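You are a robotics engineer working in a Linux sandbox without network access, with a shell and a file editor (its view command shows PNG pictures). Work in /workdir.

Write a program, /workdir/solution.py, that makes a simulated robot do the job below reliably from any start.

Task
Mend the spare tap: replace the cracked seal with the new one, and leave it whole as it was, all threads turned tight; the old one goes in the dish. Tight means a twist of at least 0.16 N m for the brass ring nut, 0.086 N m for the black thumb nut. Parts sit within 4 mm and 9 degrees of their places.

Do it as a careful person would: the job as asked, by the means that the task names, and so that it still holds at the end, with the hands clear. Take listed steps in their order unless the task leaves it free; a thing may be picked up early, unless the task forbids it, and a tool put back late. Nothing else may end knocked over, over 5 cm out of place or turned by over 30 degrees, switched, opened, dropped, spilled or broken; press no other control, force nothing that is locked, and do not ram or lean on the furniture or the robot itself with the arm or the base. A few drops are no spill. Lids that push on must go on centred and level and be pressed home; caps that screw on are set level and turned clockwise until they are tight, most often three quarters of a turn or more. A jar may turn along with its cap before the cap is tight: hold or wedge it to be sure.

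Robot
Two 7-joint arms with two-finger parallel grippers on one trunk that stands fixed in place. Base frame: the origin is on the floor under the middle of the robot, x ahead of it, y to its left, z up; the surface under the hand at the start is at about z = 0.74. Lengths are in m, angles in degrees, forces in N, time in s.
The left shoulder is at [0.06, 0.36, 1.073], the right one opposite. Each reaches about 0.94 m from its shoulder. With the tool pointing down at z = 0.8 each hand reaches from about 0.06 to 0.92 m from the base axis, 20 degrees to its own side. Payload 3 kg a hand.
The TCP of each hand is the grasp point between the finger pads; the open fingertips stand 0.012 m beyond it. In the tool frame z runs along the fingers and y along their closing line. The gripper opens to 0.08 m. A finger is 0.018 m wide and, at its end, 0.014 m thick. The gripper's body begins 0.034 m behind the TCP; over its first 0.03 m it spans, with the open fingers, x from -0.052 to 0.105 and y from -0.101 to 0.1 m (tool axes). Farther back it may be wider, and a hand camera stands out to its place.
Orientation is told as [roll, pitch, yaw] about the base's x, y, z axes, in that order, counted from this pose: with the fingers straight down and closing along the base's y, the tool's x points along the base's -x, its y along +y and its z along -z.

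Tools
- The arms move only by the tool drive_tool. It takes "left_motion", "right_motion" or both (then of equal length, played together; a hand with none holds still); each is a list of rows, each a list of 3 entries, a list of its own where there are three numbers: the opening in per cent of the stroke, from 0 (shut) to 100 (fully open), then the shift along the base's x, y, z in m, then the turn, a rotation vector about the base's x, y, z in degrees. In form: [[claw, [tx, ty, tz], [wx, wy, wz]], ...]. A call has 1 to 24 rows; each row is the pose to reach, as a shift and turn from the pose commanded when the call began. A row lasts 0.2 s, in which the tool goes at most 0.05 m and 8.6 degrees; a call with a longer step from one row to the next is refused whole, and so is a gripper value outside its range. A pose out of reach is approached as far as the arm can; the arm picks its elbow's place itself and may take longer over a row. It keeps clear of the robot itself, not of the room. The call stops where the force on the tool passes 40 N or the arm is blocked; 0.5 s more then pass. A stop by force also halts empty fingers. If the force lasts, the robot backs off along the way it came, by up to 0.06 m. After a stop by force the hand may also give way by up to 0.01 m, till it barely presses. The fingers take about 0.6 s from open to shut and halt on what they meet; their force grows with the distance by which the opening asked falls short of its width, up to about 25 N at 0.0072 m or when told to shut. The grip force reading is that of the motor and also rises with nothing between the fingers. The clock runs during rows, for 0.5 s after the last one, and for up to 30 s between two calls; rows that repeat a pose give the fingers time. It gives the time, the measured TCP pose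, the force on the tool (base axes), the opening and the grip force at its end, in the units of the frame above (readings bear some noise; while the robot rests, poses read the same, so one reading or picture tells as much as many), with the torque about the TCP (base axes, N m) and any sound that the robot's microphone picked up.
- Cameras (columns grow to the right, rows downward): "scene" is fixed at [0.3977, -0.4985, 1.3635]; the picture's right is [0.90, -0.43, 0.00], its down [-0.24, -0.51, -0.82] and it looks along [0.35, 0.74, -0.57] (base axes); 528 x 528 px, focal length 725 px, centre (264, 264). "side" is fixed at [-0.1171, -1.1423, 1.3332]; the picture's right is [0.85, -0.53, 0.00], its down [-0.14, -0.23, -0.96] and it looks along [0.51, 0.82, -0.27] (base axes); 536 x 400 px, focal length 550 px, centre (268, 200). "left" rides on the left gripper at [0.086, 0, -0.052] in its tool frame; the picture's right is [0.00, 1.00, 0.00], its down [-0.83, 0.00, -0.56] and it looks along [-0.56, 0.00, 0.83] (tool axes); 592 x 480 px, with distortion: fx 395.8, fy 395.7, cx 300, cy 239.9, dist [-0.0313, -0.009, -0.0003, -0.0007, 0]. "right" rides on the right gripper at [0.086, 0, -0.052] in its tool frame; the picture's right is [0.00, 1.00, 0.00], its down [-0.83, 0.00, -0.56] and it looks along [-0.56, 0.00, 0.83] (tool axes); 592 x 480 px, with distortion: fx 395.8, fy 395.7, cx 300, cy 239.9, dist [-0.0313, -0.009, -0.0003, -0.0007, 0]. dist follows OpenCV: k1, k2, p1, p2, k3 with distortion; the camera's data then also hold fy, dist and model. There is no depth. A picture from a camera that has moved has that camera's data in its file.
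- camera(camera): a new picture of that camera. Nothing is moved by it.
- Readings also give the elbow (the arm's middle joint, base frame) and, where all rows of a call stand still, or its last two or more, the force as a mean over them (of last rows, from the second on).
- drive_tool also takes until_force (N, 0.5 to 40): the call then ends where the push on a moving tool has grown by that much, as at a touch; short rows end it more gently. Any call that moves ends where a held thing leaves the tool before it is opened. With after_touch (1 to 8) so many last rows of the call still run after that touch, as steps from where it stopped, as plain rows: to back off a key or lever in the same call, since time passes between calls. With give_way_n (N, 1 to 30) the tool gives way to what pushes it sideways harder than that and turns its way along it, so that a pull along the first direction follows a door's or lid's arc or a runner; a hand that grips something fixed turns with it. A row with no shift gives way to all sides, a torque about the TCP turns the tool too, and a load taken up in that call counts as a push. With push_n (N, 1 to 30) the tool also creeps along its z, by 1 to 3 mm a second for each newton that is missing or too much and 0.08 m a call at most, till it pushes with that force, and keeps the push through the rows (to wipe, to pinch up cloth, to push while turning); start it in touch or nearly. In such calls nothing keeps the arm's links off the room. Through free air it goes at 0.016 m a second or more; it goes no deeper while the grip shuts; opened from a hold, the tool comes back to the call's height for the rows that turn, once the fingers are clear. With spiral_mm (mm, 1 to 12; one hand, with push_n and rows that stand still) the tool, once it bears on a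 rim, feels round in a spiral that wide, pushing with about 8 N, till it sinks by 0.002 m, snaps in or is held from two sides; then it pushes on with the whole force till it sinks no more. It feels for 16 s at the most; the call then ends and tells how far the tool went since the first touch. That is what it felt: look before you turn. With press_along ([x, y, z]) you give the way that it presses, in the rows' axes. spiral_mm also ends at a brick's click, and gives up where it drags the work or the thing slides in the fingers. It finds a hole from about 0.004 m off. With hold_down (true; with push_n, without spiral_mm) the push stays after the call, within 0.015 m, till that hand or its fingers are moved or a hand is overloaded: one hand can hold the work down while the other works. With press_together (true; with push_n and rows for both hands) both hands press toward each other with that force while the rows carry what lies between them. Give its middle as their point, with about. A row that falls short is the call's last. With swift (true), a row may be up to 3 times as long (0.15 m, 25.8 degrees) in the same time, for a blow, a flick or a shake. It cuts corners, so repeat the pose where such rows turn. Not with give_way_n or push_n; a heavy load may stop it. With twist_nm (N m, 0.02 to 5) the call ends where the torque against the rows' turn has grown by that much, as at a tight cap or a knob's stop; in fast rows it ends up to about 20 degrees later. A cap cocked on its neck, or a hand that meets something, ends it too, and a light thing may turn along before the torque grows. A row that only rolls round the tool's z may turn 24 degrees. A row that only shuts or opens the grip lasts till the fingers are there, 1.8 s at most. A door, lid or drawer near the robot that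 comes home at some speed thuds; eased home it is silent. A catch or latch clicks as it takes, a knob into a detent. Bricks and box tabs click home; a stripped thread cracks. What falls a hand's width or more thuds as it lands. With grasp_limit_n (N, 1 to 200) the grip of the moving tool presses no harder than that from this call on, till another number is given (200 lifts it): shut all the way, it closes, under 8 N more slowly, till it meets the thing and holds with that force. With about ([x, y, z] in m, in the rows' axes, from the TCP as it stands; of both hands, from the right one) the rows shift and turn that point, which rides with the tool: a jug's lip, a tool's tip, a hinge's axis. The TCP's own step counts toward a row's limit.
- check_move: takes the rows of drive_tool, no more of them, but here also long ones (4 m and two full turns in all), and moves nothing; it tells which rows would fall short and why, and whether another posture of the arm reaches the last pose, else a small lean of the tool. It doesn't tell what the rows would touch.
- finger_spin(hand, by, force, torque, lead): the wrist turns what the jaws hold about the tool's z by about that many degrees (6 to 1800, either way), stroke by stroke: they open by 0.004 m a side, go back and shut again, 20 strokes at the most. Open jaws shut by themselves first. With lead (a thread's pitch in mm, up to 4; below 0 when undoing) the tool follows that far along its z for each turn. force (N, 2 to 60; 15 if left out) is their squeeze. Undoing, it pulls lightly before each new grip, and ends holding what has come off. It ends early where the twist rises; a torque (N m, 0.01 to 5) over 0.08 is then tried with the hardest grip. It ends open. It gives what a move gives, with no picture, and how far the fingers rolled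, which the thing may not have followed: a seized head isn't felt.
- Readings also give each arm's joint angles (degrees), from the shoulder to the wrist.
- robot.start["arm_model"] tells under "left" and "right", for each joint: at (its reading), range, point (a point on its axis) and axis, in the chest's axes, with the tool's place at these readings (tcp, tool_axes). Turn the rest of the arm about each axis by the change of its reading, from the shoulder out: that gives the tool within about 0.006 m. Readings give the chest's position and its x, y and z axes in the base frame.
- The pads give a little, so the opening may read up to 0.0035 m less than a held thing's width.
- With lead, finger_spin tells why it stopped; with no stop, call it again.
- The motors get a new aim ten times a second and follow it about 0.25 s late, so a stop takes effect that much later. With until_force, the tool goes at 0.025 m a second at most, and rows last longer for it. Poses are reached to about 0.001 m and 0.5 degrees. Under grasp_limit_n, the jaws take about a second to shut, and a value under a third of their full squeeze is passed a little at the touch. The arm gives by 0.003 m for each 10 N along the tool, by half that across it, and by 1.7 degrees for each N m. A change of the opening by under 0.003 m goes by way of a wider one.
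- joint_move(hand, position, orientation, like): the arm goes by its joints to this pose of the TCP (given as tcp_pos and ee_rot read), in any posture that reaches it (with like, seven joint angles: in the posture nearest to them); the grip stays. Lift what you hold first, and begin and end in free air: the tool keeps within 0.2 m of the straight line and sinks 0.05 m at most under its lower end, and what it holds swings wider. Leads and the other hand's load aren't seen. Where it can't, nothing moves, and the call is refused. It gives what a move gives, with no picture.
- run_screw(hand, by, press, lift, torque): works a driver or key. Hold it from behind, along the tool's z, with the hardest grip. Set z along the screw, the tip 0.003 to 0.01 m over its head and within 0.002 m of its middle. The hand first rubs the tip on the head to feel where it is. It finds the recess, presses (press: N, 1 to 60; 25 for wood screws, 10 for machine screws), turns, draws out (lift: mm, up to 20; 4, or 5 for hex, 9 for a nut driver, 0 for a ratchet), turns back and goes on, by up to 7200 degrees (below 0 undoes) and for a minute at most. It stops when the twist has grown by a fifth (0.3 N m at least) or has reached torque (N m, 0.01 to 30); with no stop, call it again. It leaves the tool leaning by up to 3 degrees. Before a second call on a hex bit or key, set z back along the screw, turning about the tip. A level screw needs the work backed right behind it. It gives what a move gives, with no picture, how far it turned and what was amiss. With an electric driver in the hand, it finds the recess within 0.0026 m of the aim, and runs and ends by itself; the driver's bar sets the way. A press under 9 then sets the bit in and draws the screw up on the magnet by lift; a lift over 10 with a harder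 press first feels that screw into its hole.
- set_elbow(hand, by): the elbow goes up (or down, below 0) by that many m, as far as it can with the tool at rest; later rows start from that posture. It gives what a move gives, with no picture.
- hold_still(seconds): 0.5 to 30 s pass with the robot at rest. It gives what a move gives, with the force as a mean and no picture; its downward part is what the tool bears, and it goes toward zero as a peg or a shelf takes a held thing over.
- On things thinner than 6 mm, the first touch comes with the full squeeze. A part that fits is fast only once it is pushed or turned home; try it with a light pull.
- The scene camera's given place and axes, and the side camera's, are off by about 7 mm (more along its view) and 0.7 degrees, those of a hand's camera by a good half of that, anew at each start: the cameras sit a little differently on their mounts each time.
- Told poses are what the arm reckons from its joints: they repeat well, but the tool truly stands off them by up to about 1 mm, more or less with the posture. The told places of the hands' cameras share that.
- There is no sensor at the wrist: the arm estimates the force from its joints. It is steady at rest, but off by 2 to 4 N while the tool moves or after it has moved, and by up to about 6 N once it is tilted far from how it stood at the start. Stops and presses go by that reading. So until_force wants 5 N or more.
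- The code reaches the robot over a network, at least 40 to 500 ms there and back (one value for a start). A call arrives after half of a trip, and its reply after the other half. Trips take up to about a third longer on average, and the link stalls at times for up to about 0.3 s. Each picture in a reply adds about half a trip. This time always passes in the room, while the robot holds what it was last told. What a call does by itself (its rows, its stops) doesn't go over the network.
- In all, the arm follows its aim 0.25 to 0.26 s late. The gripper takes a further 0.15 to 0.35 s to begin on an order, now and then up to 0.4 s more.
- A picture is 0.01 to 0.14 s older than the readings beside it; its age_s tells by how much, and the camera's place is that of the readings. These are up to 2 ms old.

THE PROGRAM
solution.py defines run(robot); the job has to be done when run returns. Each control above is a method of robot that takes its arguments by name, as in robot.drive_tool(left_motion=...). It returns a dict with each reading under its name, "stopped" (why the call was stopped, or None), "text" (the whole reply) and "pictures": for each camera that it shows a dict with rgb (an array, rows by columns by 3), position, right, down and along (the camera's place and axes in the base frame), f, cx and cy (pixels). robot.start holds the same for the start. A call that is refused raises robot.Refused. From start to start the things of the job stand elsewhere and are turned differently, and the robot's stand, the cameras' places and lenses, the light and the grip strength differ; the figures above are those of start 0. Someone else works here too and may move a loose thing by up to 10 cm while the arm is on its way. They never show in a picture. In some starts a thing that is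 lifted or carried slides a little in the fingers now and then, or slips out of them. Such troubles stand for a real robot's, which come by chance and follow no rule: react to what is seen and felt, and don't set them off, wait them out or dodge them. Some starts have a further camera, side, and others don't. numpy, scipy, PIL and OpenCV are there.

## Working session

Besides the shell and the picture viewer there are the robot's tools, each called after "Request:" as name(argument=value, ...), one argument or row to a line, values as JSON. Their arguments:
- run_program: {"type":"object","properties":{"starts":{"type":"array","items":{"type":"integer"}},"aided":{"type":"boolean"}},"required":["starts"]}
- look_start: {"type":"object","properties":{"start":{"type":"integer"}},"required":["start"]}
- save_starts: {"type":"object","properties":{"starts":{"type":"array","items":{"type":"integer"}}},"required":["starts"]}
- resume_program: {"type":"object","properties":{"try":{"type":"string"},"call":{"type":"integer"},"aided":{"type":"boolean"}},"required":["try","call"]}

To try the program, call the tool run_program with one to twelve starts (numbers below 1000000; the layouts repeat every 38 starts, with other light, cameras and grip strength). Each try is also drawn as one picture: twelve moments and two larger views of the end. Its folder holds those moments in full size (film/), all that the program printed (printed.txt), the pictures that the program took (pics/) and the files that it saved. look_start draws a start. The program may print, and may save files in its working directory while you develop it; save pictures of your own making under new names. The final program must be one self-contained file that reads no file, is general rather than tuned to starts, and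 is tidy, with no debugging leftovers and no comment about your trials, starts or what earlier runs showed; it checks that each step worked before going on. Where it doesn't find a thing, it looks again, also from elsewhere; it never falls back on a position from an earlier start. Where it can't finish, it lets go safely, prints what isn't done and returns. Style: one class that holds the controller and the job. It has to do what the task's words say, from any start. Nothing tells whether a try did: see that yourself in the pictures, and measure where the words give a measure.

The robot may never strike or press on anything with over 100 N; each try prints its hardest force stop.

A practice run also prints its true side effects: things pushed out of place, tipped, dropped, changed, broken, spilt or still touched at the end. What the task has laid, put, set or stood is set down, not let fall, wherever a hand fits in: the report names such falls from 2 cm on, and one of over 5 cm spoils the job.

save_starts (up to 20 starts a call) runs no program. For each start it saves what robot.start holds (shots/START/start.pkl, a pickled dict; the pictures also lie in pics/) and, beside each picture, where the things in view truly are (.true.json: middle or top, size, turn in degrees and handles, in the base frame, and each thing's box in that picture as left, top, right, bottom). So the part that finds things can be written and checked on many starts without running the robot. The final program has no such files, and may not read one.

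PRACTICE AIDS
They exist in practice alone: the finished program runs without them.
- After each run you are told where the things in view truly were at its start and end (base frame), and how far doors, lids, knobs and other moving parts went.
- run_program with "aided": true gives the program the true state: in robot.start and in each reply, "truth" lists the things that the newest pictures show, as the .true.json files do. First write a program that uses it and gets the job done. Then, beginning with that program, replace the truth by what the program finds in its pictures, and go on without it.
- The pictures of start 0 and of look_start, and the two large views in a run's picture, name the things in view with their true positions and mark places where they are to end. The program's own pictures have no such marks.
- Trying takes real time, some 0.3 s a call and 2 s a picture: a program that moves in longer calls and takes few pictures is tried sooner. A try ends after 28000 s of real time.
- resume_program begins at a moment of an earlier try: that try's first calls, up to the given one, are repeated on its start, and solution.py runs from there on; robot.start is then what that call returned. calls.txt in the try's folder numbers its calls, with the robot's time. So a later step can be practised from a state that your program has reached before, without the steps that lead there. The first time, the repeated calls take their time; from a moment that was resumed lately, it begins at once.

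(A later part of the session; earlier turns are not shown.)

```bash
cd /workdir && grep -v "fit spot" runs/026_start1/log.txt | sed -n '/take off the thumb/,/take off the spout/p' | sed 's/<<module>//; s/<_run_code//; s/stopped in row/row/; s/(left hand): the force on the tool changed by as much as was asked.*/touch/' | cut -c1-170
```

```text
== take off the thumb nut
#31 61s move<travel<take_from_post left_=15 p[796.4 116.1 910.8] r[0.1 -0.2 -29.9] F[-0 0 2] Tz0.02 w50.0  
#32 LOOK look<take_from_post<remove
      fit on_post THUMB [796.1 115.7 865.5] y-0.0 t0.3 q0.67 d[-0.0 -0.0 0.0]
#33 63s move<take_from_post<remove left_=3 p[796.2 115.8 900.5] r[0.1 -0.2 -29.8] F[0 0 2] Tz-0.05 w36.0  
#34 65s feel<take_from_post<remove left_=6 until=7.0 p[796.2 115.9 879.6] r[0.1 -0.2 -29.8] F[-0 -2 3] Tz0.19 w36.0  
#35 130s spin<undo<take_from_post by=-1200 lead=-1.0 p[795.7 115.6 881.4] r[-0.3 0.6 90.0] F[1 -0 2] Tz0.13 w32.3 ['fingers rolled: -840.0'] 
      T chrome handle [761 115 857] y-90.0 t1 foot 0.85
      T black thumb nut [795 115 873] y27.0 t0 foot 0.866
#36 204s spin<undo<take_from_post by=-1200 lead=-1.0 p[795.4 114.0 884.2] r[-0.8 1.1 90.0] F[-0 2 3] Tz0.02 w32.1 ['fingers rolled: -900.0'] 
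      T black thumb nut [795 115 875] y-159.0 t0 foot 0.868
#37 248s spin<undo<take_from_post by=-1200 lead=-1.0 p[795.3 115.5 890.0] r[-0.9 1.0 90.1] F[1 -0 2] Tz-0.15 w20.1 ['fingers rolled: -540.0'] STOP it has come off its thr
      T black thumb nut [795 115 881] y19.0 t2 foot 0.873
#38 249s close_on<take_from_post<remove left_=1 grasp=200 p[795.4 115.5 890.0] r[-0.9 1.0 90.1] F[1 -0 2] Tz-0.14 w19.9  
#39 251s take_from_post<remove left_=5 until=14 p[795.3 115.8 911.4] r[-0.9 1.0 90.1] F[0 1 1] Tz-0.06 w19.9  
      T black thumb nut [795 115 902] y19.0 t2 foot 0.895
#40 258s move<travel<set_down left_=16 p[625.8 115.7 831.1] r[0.0 0.2 0.4] F[1 0 2] Tz0.17 w19.9  
      T black thumb nut [624 116 822] y-71.0 t2 foot 0.815
#41 LOOK look<set_down<park
      fit measure_grasp THUMB [626.1 116.0 816.1] y0.4 t0.6 q0.57 d[0.4 0.2 -0.5]
      fit measure_grasp THUMB [626.2 116.1 816.0] y0.4 t1.1 q0.59 d[0.4 0.3 -0.6]
      fit measure_grasp THUMB [626.2 116.1 816.0] y0.4 t1.1 q0.58 d[0.0 0.0 -0.0]
#42 259s move<set_down<park left_=3 p[625.9 115.6 781.4] r[-0.2 -0.5 0.1] F[1 -0 1] Tz0.01 w19.9  
      T black thumb nut [624 116 772] y-71.0 t1 foot 0.765
#43 262s feel<set_down<park left_=7 until=7.0 p[626.2 115.2 756.4] r[-0.2 -0.5 0.1] F[0 0 2] Tz0.15 w19.9  STOP row 7 touch
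      T black thumb nut [625 115 747] y-71.0 t1 foot 0.74
#44 263s set_opening<let_go<set_down left_=1 p[626.2 115.2 756.4] r[-0.2 -0.5 0.1] F[1 0 2] Tz0.16 w35.9  
      T black thumb nut [625 115 747] y-71.0 t0 foot 0.74
#45 264s move<set_down<park left_=3 p[624.8 115.7 830.9] r[-0.2 -0.5 0.1] F[0 -1 2] Tz-0.03 w35.9  
#46 LOOK look<park<remove
      fit confirm THUMB [625.8 115.8 741.4] y0.1 t0.0 q0.75 d[-0.9 0.3 -0.1]
== take off the handle
#47 267s move<travel<take_from_post left_=9 p[796.6 115.9 910.4] r[0.0 0.0 0.5] F[-1 1 2] Tz0.05 w50.0  
#48 LOOK look<take_from_post<remove
      fit on_post HANDLE [796.1 115.9 853.9] y-179.5 t1.4 q0.45 d[0.0 0.1 0.4]
#49 269s move<take_from_post<remove left_=3 p[796.3 115.9 887.3] r[0.0 0.0 0.5] F[1 0 3] Tz0.15 w42.8  
#50 270s feel<take_from_post<remove left_=5 until=7.0 p[796.2 115.9 867.5] r[0.0 0.0 0.5] F[0 1 4] Tz0.18 w42.8  
#51 272s close_on<take_from_post<remove left_=1 grasp=200 p[796.2 115.6 867.6] r[0.0 0.0 0.5] F[0 -0 3] Tz0.22 w27.2  
#52 274s take_from_post<remove left_=9 until=14 p[796.5 116.3 911.0] r[0.0 -0.1 0.5] F[0 0 0] Tz0.12 w27.2  
      T chrome handle [761 116 901] y-90.0 t1 foot 0.894
#53 277s move<travel<set_down left_=9 p[645.1 182.7 830.2] r[0.1 -0.3 30.1] F[1 0 1] Tz0.28 w27.2  
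      T chrome handle [614 165 820] y-60.0 t2 foot 0.813
#54 LOOK look<set_down<park
      fit measure_grasp HANDLE [646.0 183.4 816.1] y-150.0 t1.6 q0.50 d[1.0 0.5 0.0]
      fit measure_grasp HANDLE [646.1 183.5 816.1] y-149.9 t2.2 q0.53 d[1.1 0.6 0.0]
      fit measure_grasp HANDLE [645.8 183.3 816.4] y-150.0 t2.2 q0.53 d[-0.4 -0.2 0.3]
#55 279s move<set_down<park left_=3 p[644.9 182.5 780.8] r[0.2 1.2 30.1] F[-1 1 2] Tz0.19 w27.2  
      T chrome handle [614 165 772] y-60.0 t0 foot 0.765
#56 281s feel<set_down<park left_=7 until=7.0 p[644.9 182.2 755.1] r[0.1 1.2 30.1] F[2 1 4] Tz0.21 w27.2  
      T chrome handle [614 165 746] y-60.0 t0 foot 0.74
#57 282s set_opening<let_go<set_down left_=1 p[644.9 181.9 753.8] r[0.1 1.3 30.1] F[1 1 2] Tz0.10 w43.2  
#58 283s move<set_down<park left_=3 p[644.3 182.1 829.7] r[0.1 1.2 30.1] F[0 -0 2] Tz0.04 w43.2  
#59 LOOK look<park<remove
      fit confirm HANDLE [644.3 182.0 741.5] y-150.3 t0.0 q0.53 d[-1.2 -0.7 0.0]
== take off the dome
#60 286s move<travel<take_from_post left_=10 p[796.1 116.2 910.0] r[0.0 0.1 0.0] F[-0 -0 1] Tz0.21 w62.2  
#61 LOOK look<take_from_post<remove
      fit on_post DOME [796.5 115.5 839.2] y-0.0 t0.3 q0.46 d[0.4 -0.3 -0.3]
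#62 288s move<take_from_post<remove left_=3 p[795.8 115.6 872.6] r[0.0 0.2 0.0] F[0 0 2] Tz0.38 w62.2  
#63 289s feel<take_from_post<remove left_=5 until=7.0 p[796.4 115.6 853.5] r[0.0 0.1 0.0] F[1 -1 4] Tz0.13 w62.2  
#64 291s close_on<take_from_post<remove left_=1 grasp=200 p[796.4 115.4 853.4] r[0.0 0.1 0.0] F[2 -3 3] Tz0.14 w46.2  
#65 294s take_from_post<remove left_=12 until=14 p[796.6 115.7 910.4] r[-0.1 0.1 0.0] F[1 1 1] Tz0.07 w46.2 ['heard: pop'] 
      T chrome dome [795 115 902] y-90.0 t0 foot 0.895
#66 299s move<travel<set_down left_=11 p[626.0 -44.5 830.4] r[-0.1 0.1 0.0] F[0 0 1] Tz0.29 w46.2  
      T chrome dome [624 -44 822] y-90.0 t0 foot 0.815
#67 LOOK look<set_down<park
      T chrome dome [625 -44 822] y-90.0 t0 foot 0.816
      fit measure_grasp DOME [626.3 -44.1 816.7] y0.0 t0.4 q0.48 d[0.6 0.0 0.2]
      fit measure_grasp DOME [626.1 -44.2 816.9] y0.0 t0.7 q0.49 d[0.4 -0.0 0.4]
      fit measure_grasp DOME [626.1 -44.2 816.9] y0.0 t0.7 q0.49 d[0.0 -0.0 -0.0]
#68 300s move<set_down<park left_=3 p[626.1 -44.6 780.0] r[0.1 -0.2 0.0] F[1 -0 3] Tz0.14 w46.2  
      T chrome dome [624 -44 771] y-90.0 t0 foot 0.765
#69 303s feel<set_down<park left_=7 until=7.0 p[626.6 -44.7 754.9] r[0.1 -0.2 0.0] F[-1 -0 4] Tz0.29 w46.2  STOP row 7 touch
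      T chrome dome [625 -45 746] y-90.0 t0 foot 0.74
#70 304s set_opening<let_go<set_down left_=1 p[626.6 -44.7 755.0] r[0.1 -0.2 0.0] F[-1 -1 4] Tz0.28 w62.2  
#71 305s move<set_down<park left_=3 p[625.8 -44.4 830.1] r[0.1 -0.2 0.0] F[1 0 3] Tz0.03 w62.2  
#72 LOOK look<park<remove
      fit confirm DOME [626.5 -44.2 740.8] y0.0 t0.0 q0.55 d[-0.4 0.1 -0.7]
== take off the ring nut
#73 309s move<travel<take_from_post left_=11 p[796.5 116.3 910.5] r[0.0 0.2 -30.1] F[0 1 2] Tz0.17 w67.3  
#74 LOOK look<take_from_post<remove
      fit on_post RING [796.3 115.4 827.3] y-0.0 t0.4 q0.56 d[0.2 -0.4 -0.2]
      fit on_post RING [796.3 115.4 827.3] y0.2 t0.3 q0.56 d[0.2 -0.4 -0.2]
      fit on_post RING [796.0 115.5 827.7] y31.2 t0.4 q0.18 d[-0.1 -0.2 0.2]
      fit on_post RING [796.3 115.3 827.3] y59.8 t0.4 q0.58 d[0.2 -0.4 -0.2]
#75 311s move<take_from_post<remove left_=4 p[795.5 115.9 861.5] r[0.0 0.2 -30.0] F[2 0 3] Tz0.10 w67.3  
#76 312s feel<take_from_post<remove left_=6 until=7.0 p[796.4 115.6 840.8] r[0.0 0.2 -30.0] F[0 0 3] Tz0.19 w67.3  
#77 377s spin<undo<take_from_post by=-1200 lead=-1.5 p[795.6 115.2 845.3] r[-0.7 -0.2 90.7] F[0 0 2] Tz0.02 w65.6 ['fingers rolled: -720.0'] 
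      T brass ring nut [795 115 835] y-119.0 t0 foot 0.829
#78 444s spin<undo<take_from_post by=-1200 lead=-1.5 p[795.9 115.1 848.1] r[0.2 -0.4 91.0] F[1 1 3] Tz0.13 w67.7 ['fingers rolled: -720.0'] 
      T brass ring nut [795 115 838] y-119.0 t0 foot 0.832
#79 510s spin<undo<take_from_post by=-1200 lead=-1.5 p[795.8 115.9 850.5] r[0.2 0.0 91.4] F[0 1 2] Tz0.06 w67.7 ['fingers rolled: -720.0'] 
      T brass ring nut [795 115 841] y-119.0 t0 foot 0.835
#80 530s spin<undo<take_from_post by=-1200 lead=-1.5 p[796.1 115.2 856.3] r[0.2 -0.2 91.6] F[-0 0 0] Tz-0.05 w44.5 ['fingers rolled: -180.0'] STOP it has come off its thr
      T brass ring nut [795 116 847] y61.0 t1 foot 0.841
#81 532s close_on<take_from_post<remove left_=1 grasp=200 p[796.1 115.2 856.1] r[0.2 -0.2 91.6] F[-0 0 1] Tz-0.04 w44.5  
#82 534s take_from_post<remove left_=11 until=14 p[796.0 115.0 910.5] r[0.2 -0.2 91.6] F[-1 0 2] Tz-0.11 w44.5  
      T brass ring nut [795 115 901] y61.0 t1 foot 0.895
#83 540s move<travel<set_down left_=17 p[596.0 265.3 830.0] r[-0.2 0.3 0.2] F[0 1 2] Tz0.18 w44.5  
      T brass ring nut [596 265 821] y-30.0 t0 foot 0.815
#84 LOOK look<set_down<park
      fit measure_grasp RING [597.4 265.7 816.0] y-29.8 t0.3 q0.33 d[1.5 0.4 -0.2]
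      fit measure_grasp RING [596.7 265.6 816.1] y-30.8 t1.3 q0.33 d[0.7 0.4 -0.1]
      fit measure_grasp RING [596.7 265.6 816.1] y-30.8 t1.3 q0.33 d[0.0 0.0 -0.0]
#85 542s move<set_down<park left_=3 p[594.6 264.7 780.6] r[0.0 -0.2 0.2] F[1 -0 2] Tz0.19 w44.5  
      T brass ring nut [594 265 772] y-30.0 t1 foot 0.766
#86 544s feel<set_down<park left_=7 until=7.0 p[595.0 264.7 754.9] r[-0.1 -0.1 0.2] F[-0 0 4] Tz0.18 w44.5  
      T brass ring nut [594 265 746] y-30.0 t0 foot 0.74
#87 545s set_opening<let_go<set_down left_=1 p[595.0 264.7 753.9] r[-0.1 -0.1 0.2] F[-0 1 2] Tz0.18 w67.5  
      T brass ring nut [595 265 746] y-30.0 t0 foot 0.74
#88 546s move<set_down<park left_=3 p[594.8 264.9 829.3] r[-0.3 0.0 0.1] F[0 1 2] Tz0.01 w67.5  
#89 LOOK look<park<remove
      fit confirm RING [595.5 264.9 741.2] y-31.0 t0.0 q0.28 d[-1.0 -0.2 -0.3]
== take off the spout
```

```bash
cd /workdir && cat > lg.sh <<'E'
#!/bin/bash
# lg.sh run from to
grep -v "fit spot" /workdir/runs/$1/log.txt | sed -n "/$2/,/${3:-ZZZZ}/p" | sed 's/<<module>//; s/<_run_code//; s/stopped in row/row/; s/(left hand): the force on the tool changed by as much as was asked.*/touch/; s/left_=/n/; s/until=7.0//; s/measure_grasp/mg/; s/      / /; s/\.0\b//g; s/ foot / f/; s/chrome //; s/black //; s/brass //; s/swivel //; s/  */ /g; s/<[a-z_]*<[a-z_]* / /' | cut -c1-${W:-150}
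E
chmod +x lg.sh; ./lg.sh 026_start1 "take off the old seal" "fit the ring nut"
```

```text
== take off the old seal
#103 583s move n24 p[686 161.5 941.8] r[0.1 4 46.6] F[-0 -0 2] Tz-0.05 w64.8 
#104 586s move n13 p[794 120 911.7] r[0.5 50 120.4] F[-1 1 1] Tz0.28 w64.8 
#105 LOOK look<take_from_post<remove
 fit on_post SEAL [796.5 114.9 772.8] y-0 t0.4 q0.32 d[0.4 -0.9 0.3]
 fit post_offset POST [795.8 115.9 741.5] y0.1 t0 q0.67 d[-0.3 0.1 0]
#106 588s move n5 p[793.3 120.3 808.6] r[0.4 50 120.3] F[-1 1 2] Tz0.22 w64.8 
#107 590s feel n6 p[793.1 120.2 788.5] r[-0.3 50.1 119.7] F[-3 0 3] Tz0.29 w64.8 
#108 592s close_on n1 grasp=200 p[793.2 120.3 788.6] r[-0.3 50.1 119.7] F[-2 0 2] Tz0.19 w48.3 
 T cracked seal [795 115 776] y-90 t0 f0.771
#109 597s take_from_post<remove n24 until=14 p[793 119.7 907.5] r[-0.3 50.1 119.7] F[0 0 2] Tz-0.01 w48.3 
 T cracked seal [795 115 895] y-90 t0 f0.89
#110 598s take_from_post<remove n1 until=14 p[792.9 119.9 912.9] r[-0.3 50.1 119.7] F[0 0 1] Tz-0.10 w48.3 
 T cracked seal [795 115 900] y-90 t0 f0.895
#111 602s move n11 p[773.5 389.6 832.3] r[-0.3 50.1 119.7] F[-0 0 3] Tz0.33 w48.3 
 T cracked seal [776 384 820] y-90 t0 f0.815
#112 LOOK look<set_down<park
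 fit mg SEAL [776.5 385.4 816.1] y120 t0.1 q0.65 d[0.4 0.2 -0.1]
 fit mg SEAL [776.5 385.4 816.1] y120 t0.4 q0.65 d[0.4 0.2 -0.1]
 fit mg SEAL [776.5 385.4 816.1] y120 t0.4 q0.65 d[0 0 -0]
#113 604s move n3 p[773.2 389.4 783.3] r[-0.3 50.1 119.7] F[-1 -0 2] Tz0.16 w48.3 
 T cracked seal [775 384 771] y-90 t0 f0.766
#114 606s feel n7 p[773.7 389.8 756.9] r[-0.4 50.1 119.6] F[-1 2 4] Tz0.12 w48.3 
 T cracked seal [776 384 745] y-90 t0 f0.74
#115 607s set_opening n1 p[773.7 389.8 756.1] r[-0.4 50.1 119.6] F[-1 2 3] Tz0.09 w64.3 
 T cracked seal [776 384 744] y-90 t0 f0.74
#116 608s move n3 p[773.8 389.9 831.5] r[-0.5 50.1 119.6] F[0 1 2] Tz-0.07 w64.3 
#117 LOOK look<park<remove
 fit confirm SEAL [776.4 385.5 740.8] y120 t0 q0.44 d[-0.3 -0.2 -0.7]
== put the old seal in the dish
#118 614s move n24 p[685.6 266.8 911.4] r[-0.3 -0.2 -8.5] F[-1 0 3] Tz0.10 w64.3 
#119 LOOK look<inspect<locate
 fit confirm DISH [706.4 262.8 742.1] y112.2 t0 q0.52 d[0.8 -0.3 0.6]
#120 617s move n10 p[776.5 407 829.7] r[0.2 0.2 0] F[0 -0 1] Tz0.05 w50.3 
#121 LOOK look<pick<fetch
 fit confirm SEAL [777.8 385.1 740.5] y0 t0 q0.54 d[1.4 -0.4 -1]
#122 619s move n3 p[777.7 407 775.8] r[-0.3 -0.1 0] F[-0 -1 2] Tz0.16 w16.3 
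#123 621s feel n6 p[777.9 406.1 756] r[-0.2 -0.1 0] F[1 0 2] Tz0.13 w16.3 
#124 622s close_on n1 grasp=200 p[777.9 406.4 756.4] r[0.1 -0.1 0] F[0 0 3] Tz0.12 w6.3 
 T cracked seal [777 385 745] y-86 t0 f0.74
#125 623s move n2 p[778 406.2 785.7] r[0.1 -0.1 0] F[1 1 2] Tz-0.02 w6.3 
 T cracked seal [778 385 774] y-86 t0 f0.77
#126 626s move n12 p[695.2 269.6 855.6] r[0.4 0 59.7] F[1 0 1] Tz0.16 w6.1 
 T cracked seal [713 259 844] y-27 t0 f0.839
#127 LOOK look<discard_old_seal
 fit confirm DISH [705.8 261.1 742.9] y112.3 t0 q0.54 d[-0.6 -1.7 1.4]
#128 628s move n4 p[695.3 269.4 836] r[0 -0.4 60.2] F[-1 -1 2] Tz0.08 w6.1 
 T cracked seal [713 259 824] y-26 t0 f0.82
#129 LOOK look<set_down<discard_old_seal
 fit mg SEAL [714.8 260.4 820.9] y60.2 t0.1 q0.48 d[1 1.6 -0.2]
 fit mg SEAL [714.9 260.4 820.9] y60.2 t0.3 q0.49 d[1.1 1.7 -0.3]
 fit mg SEAL [714.9 260.4 820.8] y60.2 t0.3 q0.49 d[0 0 -0]
#130 630s move n3 p[693.6 268 786.3] r[0.1 -0.4 60.2] F[0 -0 1] Tz0.01 w6.1 
 T cracked seal [711 258 775] y-26 t0 f0.77
#131 632s feel n7 p[694 267.9 760.2] r[0 -0.3 60.2] F[1 -0 4] Tz0.33 w6.1 
 T cracked seal [712 258 749] y-26 t0 f0.744
 T dish [706 261 751] y-68 t0 f0.74
#132 633s set_opening n1 p[693.9 267.9 760.1] r[0 -0.3 59.7] F[0 -0 3] Tz0.32 w16.2 
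 T cracked seal [712 258 748] y-24 t0 f0.744
#133 634s move n3 p[693.4 268 834.9] r[0 -0.3 59.7] F[1 0 1] Tz0.09 w16.2 
#134 LOOK look<discard_old_seal
 fit discard_old_seal SEAL [714.1 258.6 744.4] y60 t0.3 q0.69 d[0.7 -0.3 -1.7]
== fit the new seal
#135 638s move n15 p[669.1 48.7 911.3] r[0 -0.2 -27.2] F[-1 -1 1] Tz0.15 w16.2 
#136 LOOK look<inspect<locate
 fit confirm SEAL [686.9 39.1 740.6] y0 t0 q0.64 d[0.1 -0.1 -0.9]
#137 643s move n9 p[686.5 38.9 829.2] r[-0.1 0.1 0.1] F[-0 0 4] Tz0.15 w64.4 
#138 LOOK look<pick<fetch
 fit confirm SEAL [687.3 39.3 740.3] y0 t0 q0.69 d[0.4 0.3 -1.2]
#139 644s move n3 p[687.5 39.2 775] r[-0.1 0.1 0.1] F[1 -1 3] Tz0.15 w64.4 
#140 646s feel n5 p[687.6 39.3 755.6] r[-0.2 0 0.1] F[2 -0 4] Tz0.42 w64.4 
#141 648s close_on n1 grasp=200 p[687.7 39.2 755.7] r[-0.2 0 0.1] F[1 -0 4] Tz0.34 w48.6 
 T new seal [685 39 745] y-108 t0 f0.74
#142 649s move n2 p[687.9 38.8 786.3] r[-0.2 0 0.1] F[0 0 2] Tz-0.07 w48.6 
 T new seal [686 39 776] y-108 t0 f0.771
#143 668s move n17 p[816 505.9 830.6] r[-0.1 0 0.1] F[1 -0 3] Tz-0.05 w48.6 
 T new seal [814 505 820] y-108 t0 f0.815
#144 LOOK look<set_down<park
 fit mg SEAL [815.7 506.4 816] y0 t0.3 q0.56 d[0.1 0.3 -0.4]
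 fit mg SEAL [815.7 506.4 816] y0 t0.4 q0.56 d[0.1 0.3 -0.4]
 fit mg SEAL [815.7 506.4 816] y0 t0.4 q0.56 d[0 -0 -0]
#145 669s move n3 p[815.5 504.9 780] r[0 -0.4 0.1] F[2 0 1] Tz0.07 w48.6 
 T new seal [813 504 769] y-108 t0 f0.765
#146 672s feel n7 p[816.5 505.6 755.1] r[0 -0.4 0.1] F[1 0 2] Tz0.25 w48.6 STOP row 7 touch
 T new seal [815 505 745] y-108 t0 f0.74
#147 673s set_opening n1 p[816.5 505.6 755.2] r[0 -0.4 0.1] F[1 0 2] Tz0.24 w64.8 
 T new seal [815 505 744] y-108 t0 f0.74
#148 674s move n3 p[816.6 505.7 830.6] r[0 -0.4 0.1] F[-0 -0 2] Tz0.13 w64.8 
#149 LOOK look<park<fetch
 fit confirm SEAL [816.1 506 740.4] y-0 t0 q0.66 d[-0.2 -0.1 -1]
#150 680s move n24 p[802.1 482 942] r[0.2 46 113.2] F[-2 1 2] Tz0.28 w64.8 
#151 682s move n5 p[814 511 831.3] r[0.2 50 119.9] F[-0 -1 2] Tz0.25 w64.8 
#152 LOOK look<pick<fetch
 fit confirm SEAL [815 505.9 740.5] y120 t0 q0.46 d[-1.1 -0 -1]
#153 683s move n3 p[813.1 509.9 777.3] r[0.1 50.1 120.2] F[-2 0 2] Tz0.12 w64.8 
#154 685s feel n5 p[812.2 509.7 757.6] r[0.1 50.1 120.2] F[-1 -0 3] Tz0.30 w64.8 
#155 687s close_on n1 grasp=200 p[812.3 509.8 757.9] r[0.1 50.1 120.2] F[-1 0 3] Tz0.11 w48.5 
 T new seal [814 505 745] y-109 t0 f0.74
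#156 688s move n2 p[812.3 509.8 787.9] r[0 50.1 120.2] F[0 0 3] Tz0.00 w48.5 
 T new seal [814 505 775] y-109 t0 f0.771
#157 692s move n16 p[793.3 119.5 912.8] r[0 50.1 119.9] F[-1 0 2] Tz0.10 w48.5 
 T new seal [795 115 900] y-109 t0 f0.895
#158 LOOK look<lower_onto_post<put_on_post
 fit mg SEAL [796 116.1 896.1] y119.8 t0.2 q0.65 d[0 0.5 -0.3]
 fit mg SEAL [796 116.1 896.1] y119.8 t0.7 q0.66 d[0 0.5 -0.3]
 fit mg SEAL [796 116.1 896.1] y119.8 t0.7 q0.66 d[0 -0 0]
 fit post_offset POST [795.9 116.1 741.5] y0.1 t0 q0.70 d[-0.2 0.4 0]
#159 693s move n2 p[793.4 119.5 900.1] r[0 50.1 119.9] F[-1 0 2] Tz0.20 w48.5 
 T new seal [795 115 887] y-109 t0 f0.883
#160 697s feel n14 p[793.3 120.2 846.1] r[-0.1 50.1 119.9] F[0 -1 2] Tz0.34 w48.5 
 T new seal [795 115 833] y-109 t0 f0.829
#161 702s wiggle n24 p[793 119.6 843.4] r[0 50.1 119.9] F[-0 -1 1] Tz0.06 w48.5 
 T new seal [795 115 831] y-109 t0 f0.826
#162 708s wiggle n24 p[793.3 119.8 840.3] r[0 50.1 119.9] F[-1 -1 3] Tz0.27 w48.5 
 T new seal [795 115 827] y-109 t0 f0.823
#163 711s feel n14 p[792.9 119.5 788.4] r[0 50.1 119.9] F[-0 -1 3] Tz0.35 w48.5 
 T new seal [795 115 776] y-109 t0 f0.771
#164 LOOK look<lower_onto_post<put_on_post
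 fit mg SEAL [795.6 115.4 771.8] y119.8 t0.1 q0.15 d[0 -0.7 0.1]
 fit mg SEAL [793.7 118.7 770.4] y119.8 t1.8 q0.18 d[-1.9 2.6 -1.3]
 fit mg SEAL [793.7 118.7 770.3] y119.8 t1.9 q0.18 d[-0 -0 -0.1]
#165 713s set_opening n1 p[792.9 119.5 788.4] r[0 50.1 119.9] F[-0 -1 3] Tz0.37 w64.4 
 T new seal [795 115 775] y-109 t0 f0.771
#166 714s move n5 p[792.7 119.4 921.3] r[0 50.1 119.9] F[0 0 3] Tz-0.03 w64.4 
#167 LOOK look<check_seat<install
 fit on_post SEAL [795.5 116.1 772.9] y119.8 t0.5 q0.37 d[-0.1 -0 1.3]
== fit the spout
#168 720s move n24 p[639 333.6 941.4] r[-0.2 -0.2 -48.1] F[0 -1 2] Tz-0.04 w50.3 
#169 723s move n13 p[608.9 471.7 847.3] r[0.1 -0.2 -119.6] F[1 0 3] Tz-0.07 w50.3 
#170 LOOK look<pick<fetch
 fit confirm SPOUT [636.4 519.4 740] y-119.6 t0 q0.57 d[0 -0.2 -1.5]
#171 725s move n3 p[609.1 471.6 793.3] r[0.1 -0.2 -119.6] F[0 -0 3] Tz-0.08 w38.4 
#172 727s feel n5 p[609.7 471.2 774] r[-0.2 0.1 -119.6] F[-1 0 3] Tz0.15 w38.4 
#173 728s close_on n1 grasp=200 p[609.6 471.2 773.5] r[-0.2 0.1 -119.6] F[-2 -0 5] Tz0.09 w16.8 
#174 729s move n2 p[608.9 471.9 803.1] r[-0.3 0.1 -119.6] F[0 1 -0] Tz0.07 w16.8 
 T spout [604 464 804] y-119 t0 f0.769
#175 733s move n17 p[765.4 70 928.7] r[-0.2 0.2 -124.7] F[1 -0 2] Tz-0.06 w16.8 
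 T spout [760 63 929] y-125 t0 f0.895
#176 LOOK look<lower_onto_post<put_on_post
 T spout [759 63 929] y-125 t0 f0.894
 fit mg SPOUT [796 115.2 894.9] y-124.9 t0.3 q0.51 d[-0.4 -0.4 -1.8]
 fit mg SPOUT [796 115.2 894.9] y-124.1 t0.4 q0.50 d[-0.4 -0.5 -1.9]
 fit mg SPOUT [796 115.2 894.9] y-124 t0.4 q0.51 d[-0 -0 -0]
#177 735s move n2 p[766.1 70.9 916] r[-0.1 0.5 -124.7] F[0 -0 0] Tz0.06 w16.8 
 T spout [760 64 916] y-125 t0 f0.881
#178 738s feel n14 p[765.7 70.6 863.3] r[-0.2 0.5 -124.2] F[1 -0 1] Tz0.25 w16.8 
 T spout [760 63 864] y-124 t0 f0.828
#179 744s wiggle n24 p[765.3 70.3 859.8] r[-0.2 0.5 -124.2] F[0 -0 1] Tz0.11 w16.8 
 T spout [760 63 860] y-124 t0 f0.825
#180 749s wiggle n24 p[766 70.4 857.3] r[-0.2 0.6 -124.2] F[-0 -0 3] Tz0.12 w16.8 
 T spout [760 63 858] y-124 t1 f0.822
#181 752s feel n11 p[765.3 70.2 814.5] r[-0.2 0.5 -124.2] F[0 -1 1] Tz0.20 w16.8 
 T spout [760 63 815] y-124 t1 f0.779
#182 LOOK look<lower_onto_post<put_on_post
 fit mg SPOUT [796.1 116.1 781.6] y-124.5 t0.5 q0.36 d[0.5 0.2 0.6]
 fit mg SPOUT [796.1 116.1 781.6] y-124.6 t0.5 q0.36 d[0.5 0.2 0.6]
 fit mg SPOUT [796.1 116.1 781.6] y-124.6 t0.5 q0.36 d[-0 0 0]
#183 754s set_opening n1 p[765.5 70.2 814.5] r[-0.2 0.5 -124.2] F[-0 -1 2] Tz0.17 w38.8 
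 T new seal [795 115 776] y-109 t0 f0.771
 T spout [760 62 813] y-124 t2 f0.776
#184 755s move n4 p[765.4 70 921.7] r[-0.2 0.5 -124.2] F[-0 1 2] Tz-0.01 w38.8 
#185 LOOK look<check_seat<install
 fit on_post SPOUT [796.3 116 780.3] y-123.6 t1.5 q0.55 d[0.2 -0.1 -1.3]
== fit the ring nut
```

```bash
cd /workdir && ./lg.sh 026_start1 "fit the ring nut"
```

```text
== fit the ring nut
#186 762s move n24 p[596.2 265.1 831] r[-0.2 0 30] F[2 1 3] Tz0.05 w67.8 
#187 762s move n1 p[595.9 265.4 830.8] r[-0.2 0 30] F[2 1 2] Tz0.04 w67.8 
#188 LOOK look<pick<fetch
 fit confirm RING [595.6 265 741.6] y-0 t0 q0.64 d[-0.2 -0.2 0.1]
#189 768s move n22 p[706.5 335.7 991.8] r[0 0 -89.9] F[0 -2 1] Tz0.17 w67.8 
#190 LOOK look<search<pick
#191 772s move n15 p[576.2 269 911.9] r[0.1 0.1 -10.1] F[2 -0 1] Tz0.15 w67.8 
#192 LOOK look<inspect<search
 fit confirm RING [595.8 265.1 741.2] y-0.1 t0 q0.68 d[0.1 -0.5 -0.3]
#193 776s move n10 p[595.9 264.2 830.1] r[0 -0.1 29.9] F[1 1 3] Tz0.00 w67.8 
#194 LOOK look<pick<fetch
 fit confirm RING [595.5 265.1 741.6] y0.2 t0 q0.65 d[-0.3 0.1 0.1]
#195 781s move n22 p[706.4 335.8 991.2] r[-0.1 0 -90.1] F[1 -1 2] Tz0.22 w67.8 
#196 LOOK look<search<pick
#197 786s move n15 p[575.5 269.3 911.6] r[0.1 0.2 -10] F[0 0 2] Tz0.11 w67.8 
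#198 LOOK look<inspect<search
 fit confirm RING [595.5 265.3 741.2] y0 t0 q0.68 d[-0.2 0 -0.3]
#199 788s move n8 p[595.4 265.4 829.9] r[0.1 0 -30] F[0 -0 3] Tz0.03 w67.8 
#200 LOOK look<pick<fetch
 fit confirm RING [596 265.2 740.8] y-59.9 t0 q0.75 d[0.5 -0.1 -0.6]
#201 790s move n3 p[596.3 265.5 775.5] r[0.1 0 -30] F[-0 -2 2] Tz-0.08 w67.8 
#202 792s feel n6 p[596 265 755.4] r[0.1 0 -30] F[-0 -1 3] Tz0.02 w67.8 
#203 794s close_on n1 grasp=200 p[595.9 265 755.2] r[0.1 0 -30] F[-0 -1 2] Tz0.05 w51.3 
#204 795s move n2 p[595.9 265.2 785.8] r[0.1 0 -30] F[0 0 2] Tz-0.05 w51.3 
 T ring nut [595 265 776] y-30 t0 f0.77
#205 799s move n18 p[796.3 115.3 909.7] r[-0.1 -0.1 59.9] F[0 -0 2] Tz-0.03 w51.3 
 T ring nut [796 115 900] y60 t0 f0.894
#206 LOOK look<lower_onto_post<put_on_post
 T ring nut [796 115 901] y60 t0 f0.894
 fit mg RING [796.7 115.5 896.4] y29.8 t0.2 q0.64 d[0.6 0.1 0.4]
 fit mg RING [796.7 115.5 896.4] y29.8 t0.2 q0.64 d[0.5 0.1 0.4]
 fit mg RING [796.7 115.5 896.4] y29.8 t0.2 q0.64 d[0 0 -0]
#207 801s move n2 p[795.6 115.5 896.4] r[-0.2 -0.2 60.4] F[0 0 1] Tz0.13 w51.3 
 T ring nut [795 115 887] y60 t0 f0.881
#208 804s feel n11 p[795.6 115.6 854.5] r[0.2 0.2 60.4] F[3 -0 2] Tz0.31 w51.3 
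 T ring nut [795 115 845] y60 t0 f0.839
#209 809s wiggle n24 p[795.9 115.3 851.4] r[0.1 0.2 60.4] F[3 -0 -1] Tz-0.03 w51.5 
 T ring nut [795 115 841] y61 t0 f0.835
#210 814s wiggle n24 p[795.9 115.3 851.4] r[0.1 0.2 60.4] F[-1 -0 7] Tz-0.07 w51.3 
#211 815s feel n1 p[795.9 115.3 851.4] r[0.1 0.2 60.4] F[-1 0 7] Tz-0.05 w51.3 
#212 LOOK look<lower_onto_post<put_on_post
 fit mg RING [796 115.3 837] y30.7 t0.1 q0.49 d[-0.3 -0.1 -1]
 fit mg RING [796.1 115.5 836.9] y30.7 t0.1 q0.49 d[-0.2 0 -1.2]
 fit mg RING [796.1 115.5 836.9] y30.7 t0.1 q0.49 d[0 0 -0]
#213 821s start_thread n24 p[795.7 115.2 850.4] r[0.2 0.3 -120] F[1 2 6] Tz0.16 w51.3 
 T ring nut [795 115 840] y-120 t0 f0.834
#214 822s start_thread n3 p[795.7 115.2 850.4] r[0.1 0.3 -119.9] F[4 0 -3] Tz0.18 w51.3 
 T ring nut [795 115 840] y-119 t0 f0.834
#215 824s start_thread n3 p[795.7 115.2 850.4] r[0.2 0.3 -119.8] F[1 2 2] Tz0.17 w51.3 
#216 825s set_opening n1 p[795.7 115.2 850.4] r[0.2 0.3 -119.8] F[1 2 3] Tz0.12 w67.3 
#217 826s move n2 p[795.7 114.8 880.5] r[0.2 0.3 -119.8] F[1 -0 4] Tz0.07 w67.3 
#218 832s move n24 p[796 115.7 885.1] r[0 0 30] F[1 -1 2] Tz-0.13 w67.3 
#219 LOOK look<grip_nut<tighten
 fit on_post RING [796.2 115.6 836.2] y-149.4 t0.4 q0.52 d[0.5 0.4 0.2]
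 fit on_post RING [796.1 115.6 836.3] y-149 t0.2 q0.51 d[0.5 0.4 0.2]
 fit on_post RING [796 115.4 835.9] y-120.2 t0.8 q0.19 d[0.4 0.2 -0.1]
 fit on_post RING [796.2 115.6 836.2] y-89.6 t0.4 q0.52 d[0.5 0.4 0.2]
#220 834s move n5 p[796.1 116.2 870.8] r[0.1 0 0.7] F[2 0 3] Tz0.10 w67.3 
#221 835s feel n6 p[795.8 115.8 849.8] r[0.1 0 0.8] F[2 -0 3] Tz0.26 w67.3 
#222 880s spin by=720 lead=1.5 torqu=0.3 force=15 p[796 115.3 846.6] r[-0.7 0.1 -179.8] F[0 -1 2] Tz0.05 w65.6 ['fingers rolled: 720'] 
 T ring nut [795 115 837] y-120 t0 f0.831
#223 930s spin by=720 lead=1.5 torqu=0.3 force=15 p[795.5 115.1 843.3] r[-0.8 0.8 -179.6] F[0 -0 2] Tz0.10 w65.6 ['fingers rolled: 720'] 
 T ring nut [795 115 834] y-119 t0 f0.828
#224 980s spin by=720 lead=1.5 torqu=0.3 force=15 p[796 115.4 841.5] r[0.1 1 -152.2] F[0 0 2] Tz0.14 w66.1 ['fingers rolled: 532'] STOP the twist at t
 T new seal [795 115 776] y-109 t1 f0.771
 T spout [759 63 813] y-125 t2 f0.776
 T ring nut [795 115 832] y60 t0 f0.826
#225 981s set_opening n1 p[796 115.4 841.5] r[0.1 1 -152.2] F[0 0 2] Tz0.06 w67.2 
#226 982s move n2 p[795.8 115.5 871.4] r[0.1 1 -152.2] F[-1 1 1] Tz0.23 w67.2 
#227 987s move n24 p[796.6 115.8 941.5] r[0.1 0.1 22.3] F[-0 -0 2] Tz0.22 w67.2 
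#228 989s move n4 p[796.2 116.1 876] r[0.2 0.2 29.9] F[0 1 2] Tz0.09 w67.2 
#229 LOOK look<grip_nut<tighten
 fit on_post RING [796.7 115.8 826.9] y-183.5 t0.6 q0.14 d[0.4 0.3 -0.6]
 fit on_post RING [796.1 115.6 827.7] y-149.9 t0.7 q0.51 d[-0.1 0.1 0.2]
 fit on_post RING [796.1 115.6 827.7] y-149.7 t0.7 q0.51 d[-0.1 0.1 0.2]
 fit on_post RING [796.1 115.6 827.7] y-149.5 t0.7 q0.52 d[-0.1 0.1 0.2]
#230 991s move n5 p[796.3 116 861.9] r[-0.1 0.1 0.7] F[1 -0 2] Tz0.18 w67.2 
#231 993s feel n6 p[796.8 115.7 842.2] r[-0.1 0.1 0.8] F[1 0 3] Tz0.23 w67.2 
#232 994s resists n1 grasp=20 p[796.7 115.3 841.9] r[-0.1 0.1 0.8] F[3 -2 2] Tz0.24 w51.3 
#233 996s resists n24 twist=0.3 p[796.5 115.3 841.9] r[-0.1 0.1 0.3] F[0 0 3] Tz0.07 w51.3 STOP row 3 (left hand): the torque grew by the amount asked
#234 997s set_opening n1 p[796.5 115.2 841.9] r[-0.1 0.1 0.8] F[1 0 3] Tz0.11 w67.3 
#235 998s move n3 p[796.1 115.2 921.8] r[-0.1 0 0.8] F[-0 -1 2] Tz0.11 w67.3 
#236 LOOK look<check_seat<install
 fit on_post RING [796.1 115.6 827.6] y-149.4 t0.1 q0.54 d[-0 -0.2 -0.2]
 fit on_post RING [796.1 115.6 827.6] y-149.1 t0.2 q0.54 d[-0 -0.2 -0.2]
 fit on_post RING [796.6 115.4 827] y-119.3 t0.3 q0.22 d[0.5 -0.3 -0.8]
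 fit on_post RING [796.1 115.6 827.6] y-89.7 t0.1 q0.55 d[-0 -0.2 -0.1]
== fit the dome
#237 1002s move n11 p[626.5 -43.8 829.7] r[-0.3 0 0.3] F[1 0 3] Tz0.09 w62.2 
#238 LOOK look<pick<fetch
 fit confirm DOME [626.5 -44.6 740.9] y0 t0 q0.55 d[-0.1 -0.4 -0.6]
#239 1003s move n3 p[626 -44.4 775.2] r[-0.3 0 0.3] F[1 -2 3] Tz-0.04 w62.2 
#240 1005s feel n5 p[626.5 -44.6 754.8] r[0.1 0.1 0] F[-0 -0 3] Tz0.13 w62.2 
#241 1007s close_on n1 grasp=200 p[626.6 -44.6 754.9] r[0.1 0.1 0] F[-1 -0 3] Tz0.06 w46.2 
#242 1008s move n2 p[626.2 -44.4 785.3] r[0.1 0.1 0] F[0 -1 2] Tz0.02 w46.2 
 T dome [624 -44 777] y-90 t0 f0.77
#243 1011s move n12 p[796 115.7 910] r[0.1 0.1 0] F[-2 0 2] Tz0.03 w46.2 
 T dome [794 116 901] y-90 t0 f0.895
#244 LOOK look<lower_onto_post<put_on_post
 fit mg DOME [795.9 116.4 896.3] y-0 t0.2 q0.39 d[0 0.7 -0.3]
 fit mg DOME [795.9 116.4 896.3] y-0 t0.4 q0.40 d[0 0.7 -0.3]
 fit mg DOME [795.9 116.4 896.3] y-0 t0.3 q0.40 d[0 0 -0]
#245 1012s move n2 p[796.8 114.5 896.1] r[0.3 -0.3 0] F[-1 -0 3] Tz0.02 w46.2 
 T dome [795 115 887] y-90 t0 f0.881
#246 1015s feel n9 p[796.7 114.7 863.6] r[0.3 -0.3 0] F[-1 0 3] Tz0.29 w46.2 
 T dome [795 114 855] y-90 t0 f0.848
#247 1020s wiggle n24 p[796.1 114.3 860.7] r[0.3 -0.3 0] F[1 -0 2] Tz0.15 w46.2 
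 T dome [795 114 852] y-90 t0 f0.845
#248 1026s wiggle n24 p[796.8 115.2 857] r[0.3 -0.3 0] F[0 0 2] Tz-0.01 w46.2 
 T dome [795 115 848] y-90 t0 f0.842
#249 1027s feel n2 p[796.3 115.2 853.5] r[0.2 -0.3 0] F[1 1 4] Tz0.14 w46.2 ['heard: snap'] 
 T dome [795 115 845] y-90 t0 f0.838
#250 LOOK look<lower_onto_post<put_on_post
 fit mg DOME [796.6 115.7 839.7] y0 t0.2 q0.35 d[0.3 -0.2 -0.1]
 fit mg DOME [796.6 115.7 839.7] y0 t0.1 q0.36 d[0.3 -0.2 -0.1]
 fit mg DOME [796.6 115.7 839.7] y0 t0.1 q0.35 d[0 -0 -0]
#251 1028s set_opening n1 p[796.3 115 852.2] r[0.3 -0.2 0] F[1 1 2] Tz0.20 w62.2 
#252 1030s move n3 p[796.1 114.6 921.4] r[0.3 -0.3 0] F[1 -1 2] Tz0.10 w62.2 
#253 LOOK look<check_seat<install
 fit on_post DOME [796.7 115.6 838.7] y0 t0.5 q0.46 d[0 -0.1 -1]
== fit the handle
#254 1033s move n10 p[644.4 182 830.8] r[0 0.2 29.6] F[-0 1 2] Tz-0.09 w50.3 
#255 LOOK look<pick<fetch
 fit confirm HANDLE [644.5 182.3 741] y-150.3 t0 q0.54 d[0.3 0.3 -0.5]
#256 1034s move n3 p[644.3 182.2 775.5] r[0 0.2 29.6] F[0 -2 2] Tz0.09 w43.3 
#257 1036s feel n6 p[644.9 182.2 755.6] r[0 0.2 29.6] F[-0 -1 3] Tz0.20 w43.3 
#258 1038s close_on n1 grasp=200 p[644.8 182.2 755.4] r[0 0.2 29.6] F[0 -0 3] Tz0.21 w27.2 
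 T handle [613 165 746] y-60 t0 f0.74
#259 1039s move n2 p[644.7 182.5 785.7] r[0 0.2 29.6] F[0 0 1] Tz0.01 w27.2 
 T handle [613 165 776] y-60 t0 f0.77
#260 1042s move n11 p[796.8 115.7 910.6] r[-0.2 0.1 0.2] F[1 -0 2] Tz0.00 w27.2 
 T handle [761 115 901] y-89 t0 f0.895
#261 LOOK look<lower_onto_post<put_on_post
 fit mg HANDLE [795.9 116 896.3] y-179.2 t0.5 q0.42 d[-0.7 0.1 -0.4]
 fit mg HANDLE [796.6 115.9 895.9] y-179.2 t0.8 q0.43 d[-0.1 0.1 -0.8]
 fit mg HANDLE [796.6 116 895.9] y-179.2 t0.8 q0.43 d[0 0 -0]
#262 1043s move n2 p[796.6 115.6 897.3] r[0.1 0.6 -0.3] F[0 1 1] Tz0.07 w27.2 
 T handle [761 115 888] y-90 t0 f0.881
#263 1045s feel n5 p[797.3 115.3 880.3] r[0.1 0.6 -0.3] F[0 1 3] Tz0.13 w27.2 
 T handle [762 115 871] y-90 t0 f0.864
#264 1050s wiggle n24 p[796.7 115.5 876.9] r[0.1 0.3 -2.2] F[1 -0 0] Tz0.06 w27.2 
 T handle [761 116 867] y-92 t0 f0.861
#265 1056s wiggle n24 p[796.9 115.6 874] r[-0.1 0.6 -0.3] F[-1 1 2] Tz0.10 w27.2 
 T handle [761 115 864] y-90 t0 f0.858
#266 1057s feel n2 p[796.8 115.7 867.7] r[-0.1 0.6 -0.2] F[1 -0 3] Tz0.10 w27.2 
 T handle [761 115 858] y-90 t0 f0.852
#267 LOOK look<lower_onto_post<put_on_post
 fit mg HANDLE [797.1 116 853.3] y-179.7 t0.2 q0.43 d[1.3 -0 -0.1]
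 fit mg HANDLE [797.1 116 853.3] y-179.6 t0.4 q0.44 d[1.3 0 -0.1]
 fit mg HANDLE [797.1 116 853.3] y-179.6 t0.4 q0.44 d[0 0 -0]
#268 1059s set_opening n1 p[796.9 115.8 866.5] r[-0.1 0.6 -0.3] F[1 0 3] Tz-0.04 w43.2 
 T handle [761 115 855] y-90 t6 f0.844
#269 1060s move n3 p[797.2 115.3 922] r[-0.1 0.6 -0.2] F[0 1 1] Tz-0.17 w43.2 
#270 LOOK look<check_seat<install
 fit on_post HANDLE [797.2 116.3 853] y-179.4 t1.9 q0.39 d[0.1 0.3 -0.3]
== fit the thumb nut
#271 1063s move n10 p[625.7 115.7 830.6] r[0 0.1 -0.1] F[0 0 2] Tz0.06 w50.2 
#272 LOOK look<pick<fetch
 fit confirm THUMB [625.9 115.7 741.5] y0 t0 q0.73 d[0 -0.1 0]
#273 1065s move n3 p[625.7 115.8 776] r[0 0.1 -0.1] F[0 2 2] Tz0.07 w36.2 
#274 1067s feel n6 p[626.1 115.3 756.1] r[0 0 -0.1] F[-0 0 2] Tz0.05 w36.2 
#275 1068s close_on n1 grasp=200 p[626.1 115.3 756.1] r[0 0 -0.1] F[-0 0 2] Tz0.08 w19.9 
#276 1069s move n2 p[625.8 116.1 786.1] r[0 0 -0.1] F[1 -0 2] Tz0.05 w19.9 
 T thumb nut [625 116 777] y-71 t0 f0.77
#277 1072s move n14 p[796.8 116 911.3] r[0 0.1 59.9] F[-1 -0 2] Tz0.20 w19.9 
 T thumb nut [796 116 902] y-11 t0 f0.895
#278 LOOK look<lower_onto_post<put_on_post
 fit mg THUMB [796.9 116.1 896.7] y60 t0.3 q0.62 d[0.6 0.2 0.1]
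 fit mg THUMB [797.1 116.4 896.6] y60 t0.7 q0.63 d[0.7 0.4 -0.1]
 fit mg THUMB [797.1 116.4 896.6] y60 t0.8 q0.63 d[0 0 -0]
#279 1074s move n2 p[795.6 115.7 897.1] r[0 0.1 59.9] F[1 0 3] Tz0.12 w19.9 
 T thumb nut [795 115 888] y-11 t0 f0.881
#280 1075s feel n2 p[796.1 115.5 891.4] r[0 0.1 59.9] F[0 1 3] Tz0.15 w19.9 
 T thumb nut [795 115 882] y-11 t0 f0.875
#281 1080s wiggle n24 p[796.2 115.5 888.7] r[0 0.1 59.9] F[-0 1 3] Tz0.05 w19.9 
 T thumb nut [795 115 879] y-11 t0 f0.872
#282 1086s wiggle n24 p[795.9 115.5 885.6] r[0.1 0.1 59.9] F[0 1 1] Tz0.05 w19.9 
 T thumb nut [795 115 876] y-11 t0 f0.869
#283 LOOK look<lower_onto_post<put_on_post
 fit mg THUMB [796.1 115.5 870.8] y60 t0.4 q0.62 d[0.1 -0.1 -0.3]
 fit mg THUMB [796.2 115.6 870.6] y60 t0.6 q0.62 d[0.2 -0 -0.4]
 fit mg THUMB [796.2 115.6 870.6] y60 t0.6 q0.62 d[0 0 -0]
#284 1092s start_thread n24 p[795.5 115.2 884.9] r[-0.1 0.2 -120] F[-2 0 4] Tz0.12 w19.9 
 T thumb nut [795 115 875] y170 t0 f0.868
#285 1093s start_thread n3 p[795.5 115.1 884.9] r[-0.1 0.2 -119.8] F[-2 -2 -5] Tz0.06 w19.9 
#286 1094s start_thread n3 p[795.5 115.2 884.9] r[-0.2 0.2 -119.8] F[-4 -1 0] Tz0.04 w19.9 
#287 1096s set_opening n1 p[795.6 115.3 885.1] r[-0.2 0.2 -119.8] F[1 -1 2] Tz-0.01 w35.9 
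#288 1097s move n2 p[796.6 115.4 915.9] r[0.2 0.3 -119.8] F[-0 2 2] Tz-0.14 w35.9 
#289 1102s move n22 p[796.2 115.6 919.6] r[-0.2 0.2 30.2] F[0 -0 1] Tz-0.06 w35.9 
#290 LOOK look<grip_nut<tighten
 fit on_post THUMB [795.6 115.3 870.6] y-119.7 t0.3 q0.69 d[0.3 -0 0.5]
#291 1104s move n2 p[796.7 115.9 904.6] r[0.3 0 30.2] F[0 0 1] Tz0.08 w35.9 
#292 1105s feel n5 p[795.5 115.4 885.2] r[0.3 0 30.2] F[-1 1 3] Tz0.16 w35.9 
#293 1148s spin by=720 lead=1 torqu=0.16 force=15 p[796.2 115.5 883.7] r[-0.4 0.6 -150.1] F[-1 0 1] Tz-0.05 w32 ['fingers rolled: 720'] 
 T thumb nut [795 115 874] y173 t0 f0.867
#294 1199s spin by=720 lead=1 torqu=0.16 force=15 p[795.5 115.3 881] r[0 0.5 -150.9] F[1 1 0] Tz0.15 w32 ['fingers rolled: 720'] 
 T handle [761 115 856] y-91 t4 f0.847
 T thumb nut [795 115 872] y174 t0 f0.865
#295 1254s spin by=720 lead=1 torqu=0.16 force=15 p[795.8 115.8 879.3] r[0.2 0.7 -118.3] F[0 0 2] Tz0.01 w32.3 ['fingers rolled: 562'] STOP the twist 
 T handle [761 115 858] y-91 t0 f0.852
 T thumb nut [795 115 871] y-36 t0 f0.864
#296 1256s set_opening n1 p[795.7 115.8 879.2] r[0.2 0.7 -118.3] F[0 0 2] Tz0.03 w36.4 
#297 1257s move n2 p[795.8 115.7 909.3] r[0.2 0.7 -118.3] F[1 0 2] Tz-0.04 w36.4 
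#298 1261s move n18 p[796.4 115.8 914.5] r[-0.2 0 0] F[0 0 2] Tz0.01 w36.4 
#299 LOOK look<grip_nut<tighten
 fit on_post THUMB [796 115.8 865.6] y-118.3 t0.6 q0.60 d[0 -0.1 0.8]
#300 1263s move n2 p[795.4 115.4 899.8] r[-0.2 0.1 0] F[-0 -0 3] Tz0.10 w36.4 
#301 1264s feel n5 p[796.4 115.4 879.9] r[-0.2 0.1 0] F[0 -1 2] Tz0.06 w36.4 
#302 1266s resists n1 grasp=20 p[796.5 115 880.1] r[0.3 0.2 0] F[0 -1 3] Tz0.17 w19.9 
#303 1266s resists n24 twist=0.16 p[796.5 114.9 880.1] r[0.2 0.1 -0.4] F[1 -0 3] Tz0.10 w19.9 STOP row 2 (left hand): the torque grew by the amount as
 T thumb nut [795 115 871] y-37 t0 f0.864
#304 1268s set_opening n1 p[796.5 115 880] r[0.2 0.2 -0.4] F[1 0 2] Tz0.14 w35.9 
#305 1269s move n3 p[796.5 115.1 921.8] r[0.2 0.1 -0.4] F[1 -1 2] Tz-0.01 w35.9 
#306 LOOK look<check_seat<install
 fit on_post THUMB [795.9 115.8 865.5] y-118.3 t0.2 q0.59 d[-0.2 0 -0.1]
== The tap is mended.
#307 1270s set_opening n1 p[796.5 115.1 921.7] r[0.2 0.1 -0.4] F[1 -1 3] Tz0.01 w47.9 
#308 1272s back_off<withdraw n2 until=20 p[796.4 115.1 942] r[0.2 0.1 -0.4] F[-0 -1 2] Tz-0.08 w47.9 
#309 1273s set_opening<withdraw n1 p[796.3 115.1 941.6] r[0.2 0.1 -0.4] F[-0 -0 3] Tz-0.08 w79.9 
#310 1277s move n14 p[499.6 300.5 1060.1] r[0.2 0 0.1] F[1 -1 4] Tz-0.09 w79.9 
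tap [796.1 115.8 741.5] y0.1 t0 mount [-0.2 -1.6 -4.8] {'handle': '[796.1 115.8 853.5] y-179.7 t0', 'spout': '[796.1 115.8 781.5] y-124.7 t0'}
== real 1817s cpu 59s sim 1277s calls 310
```

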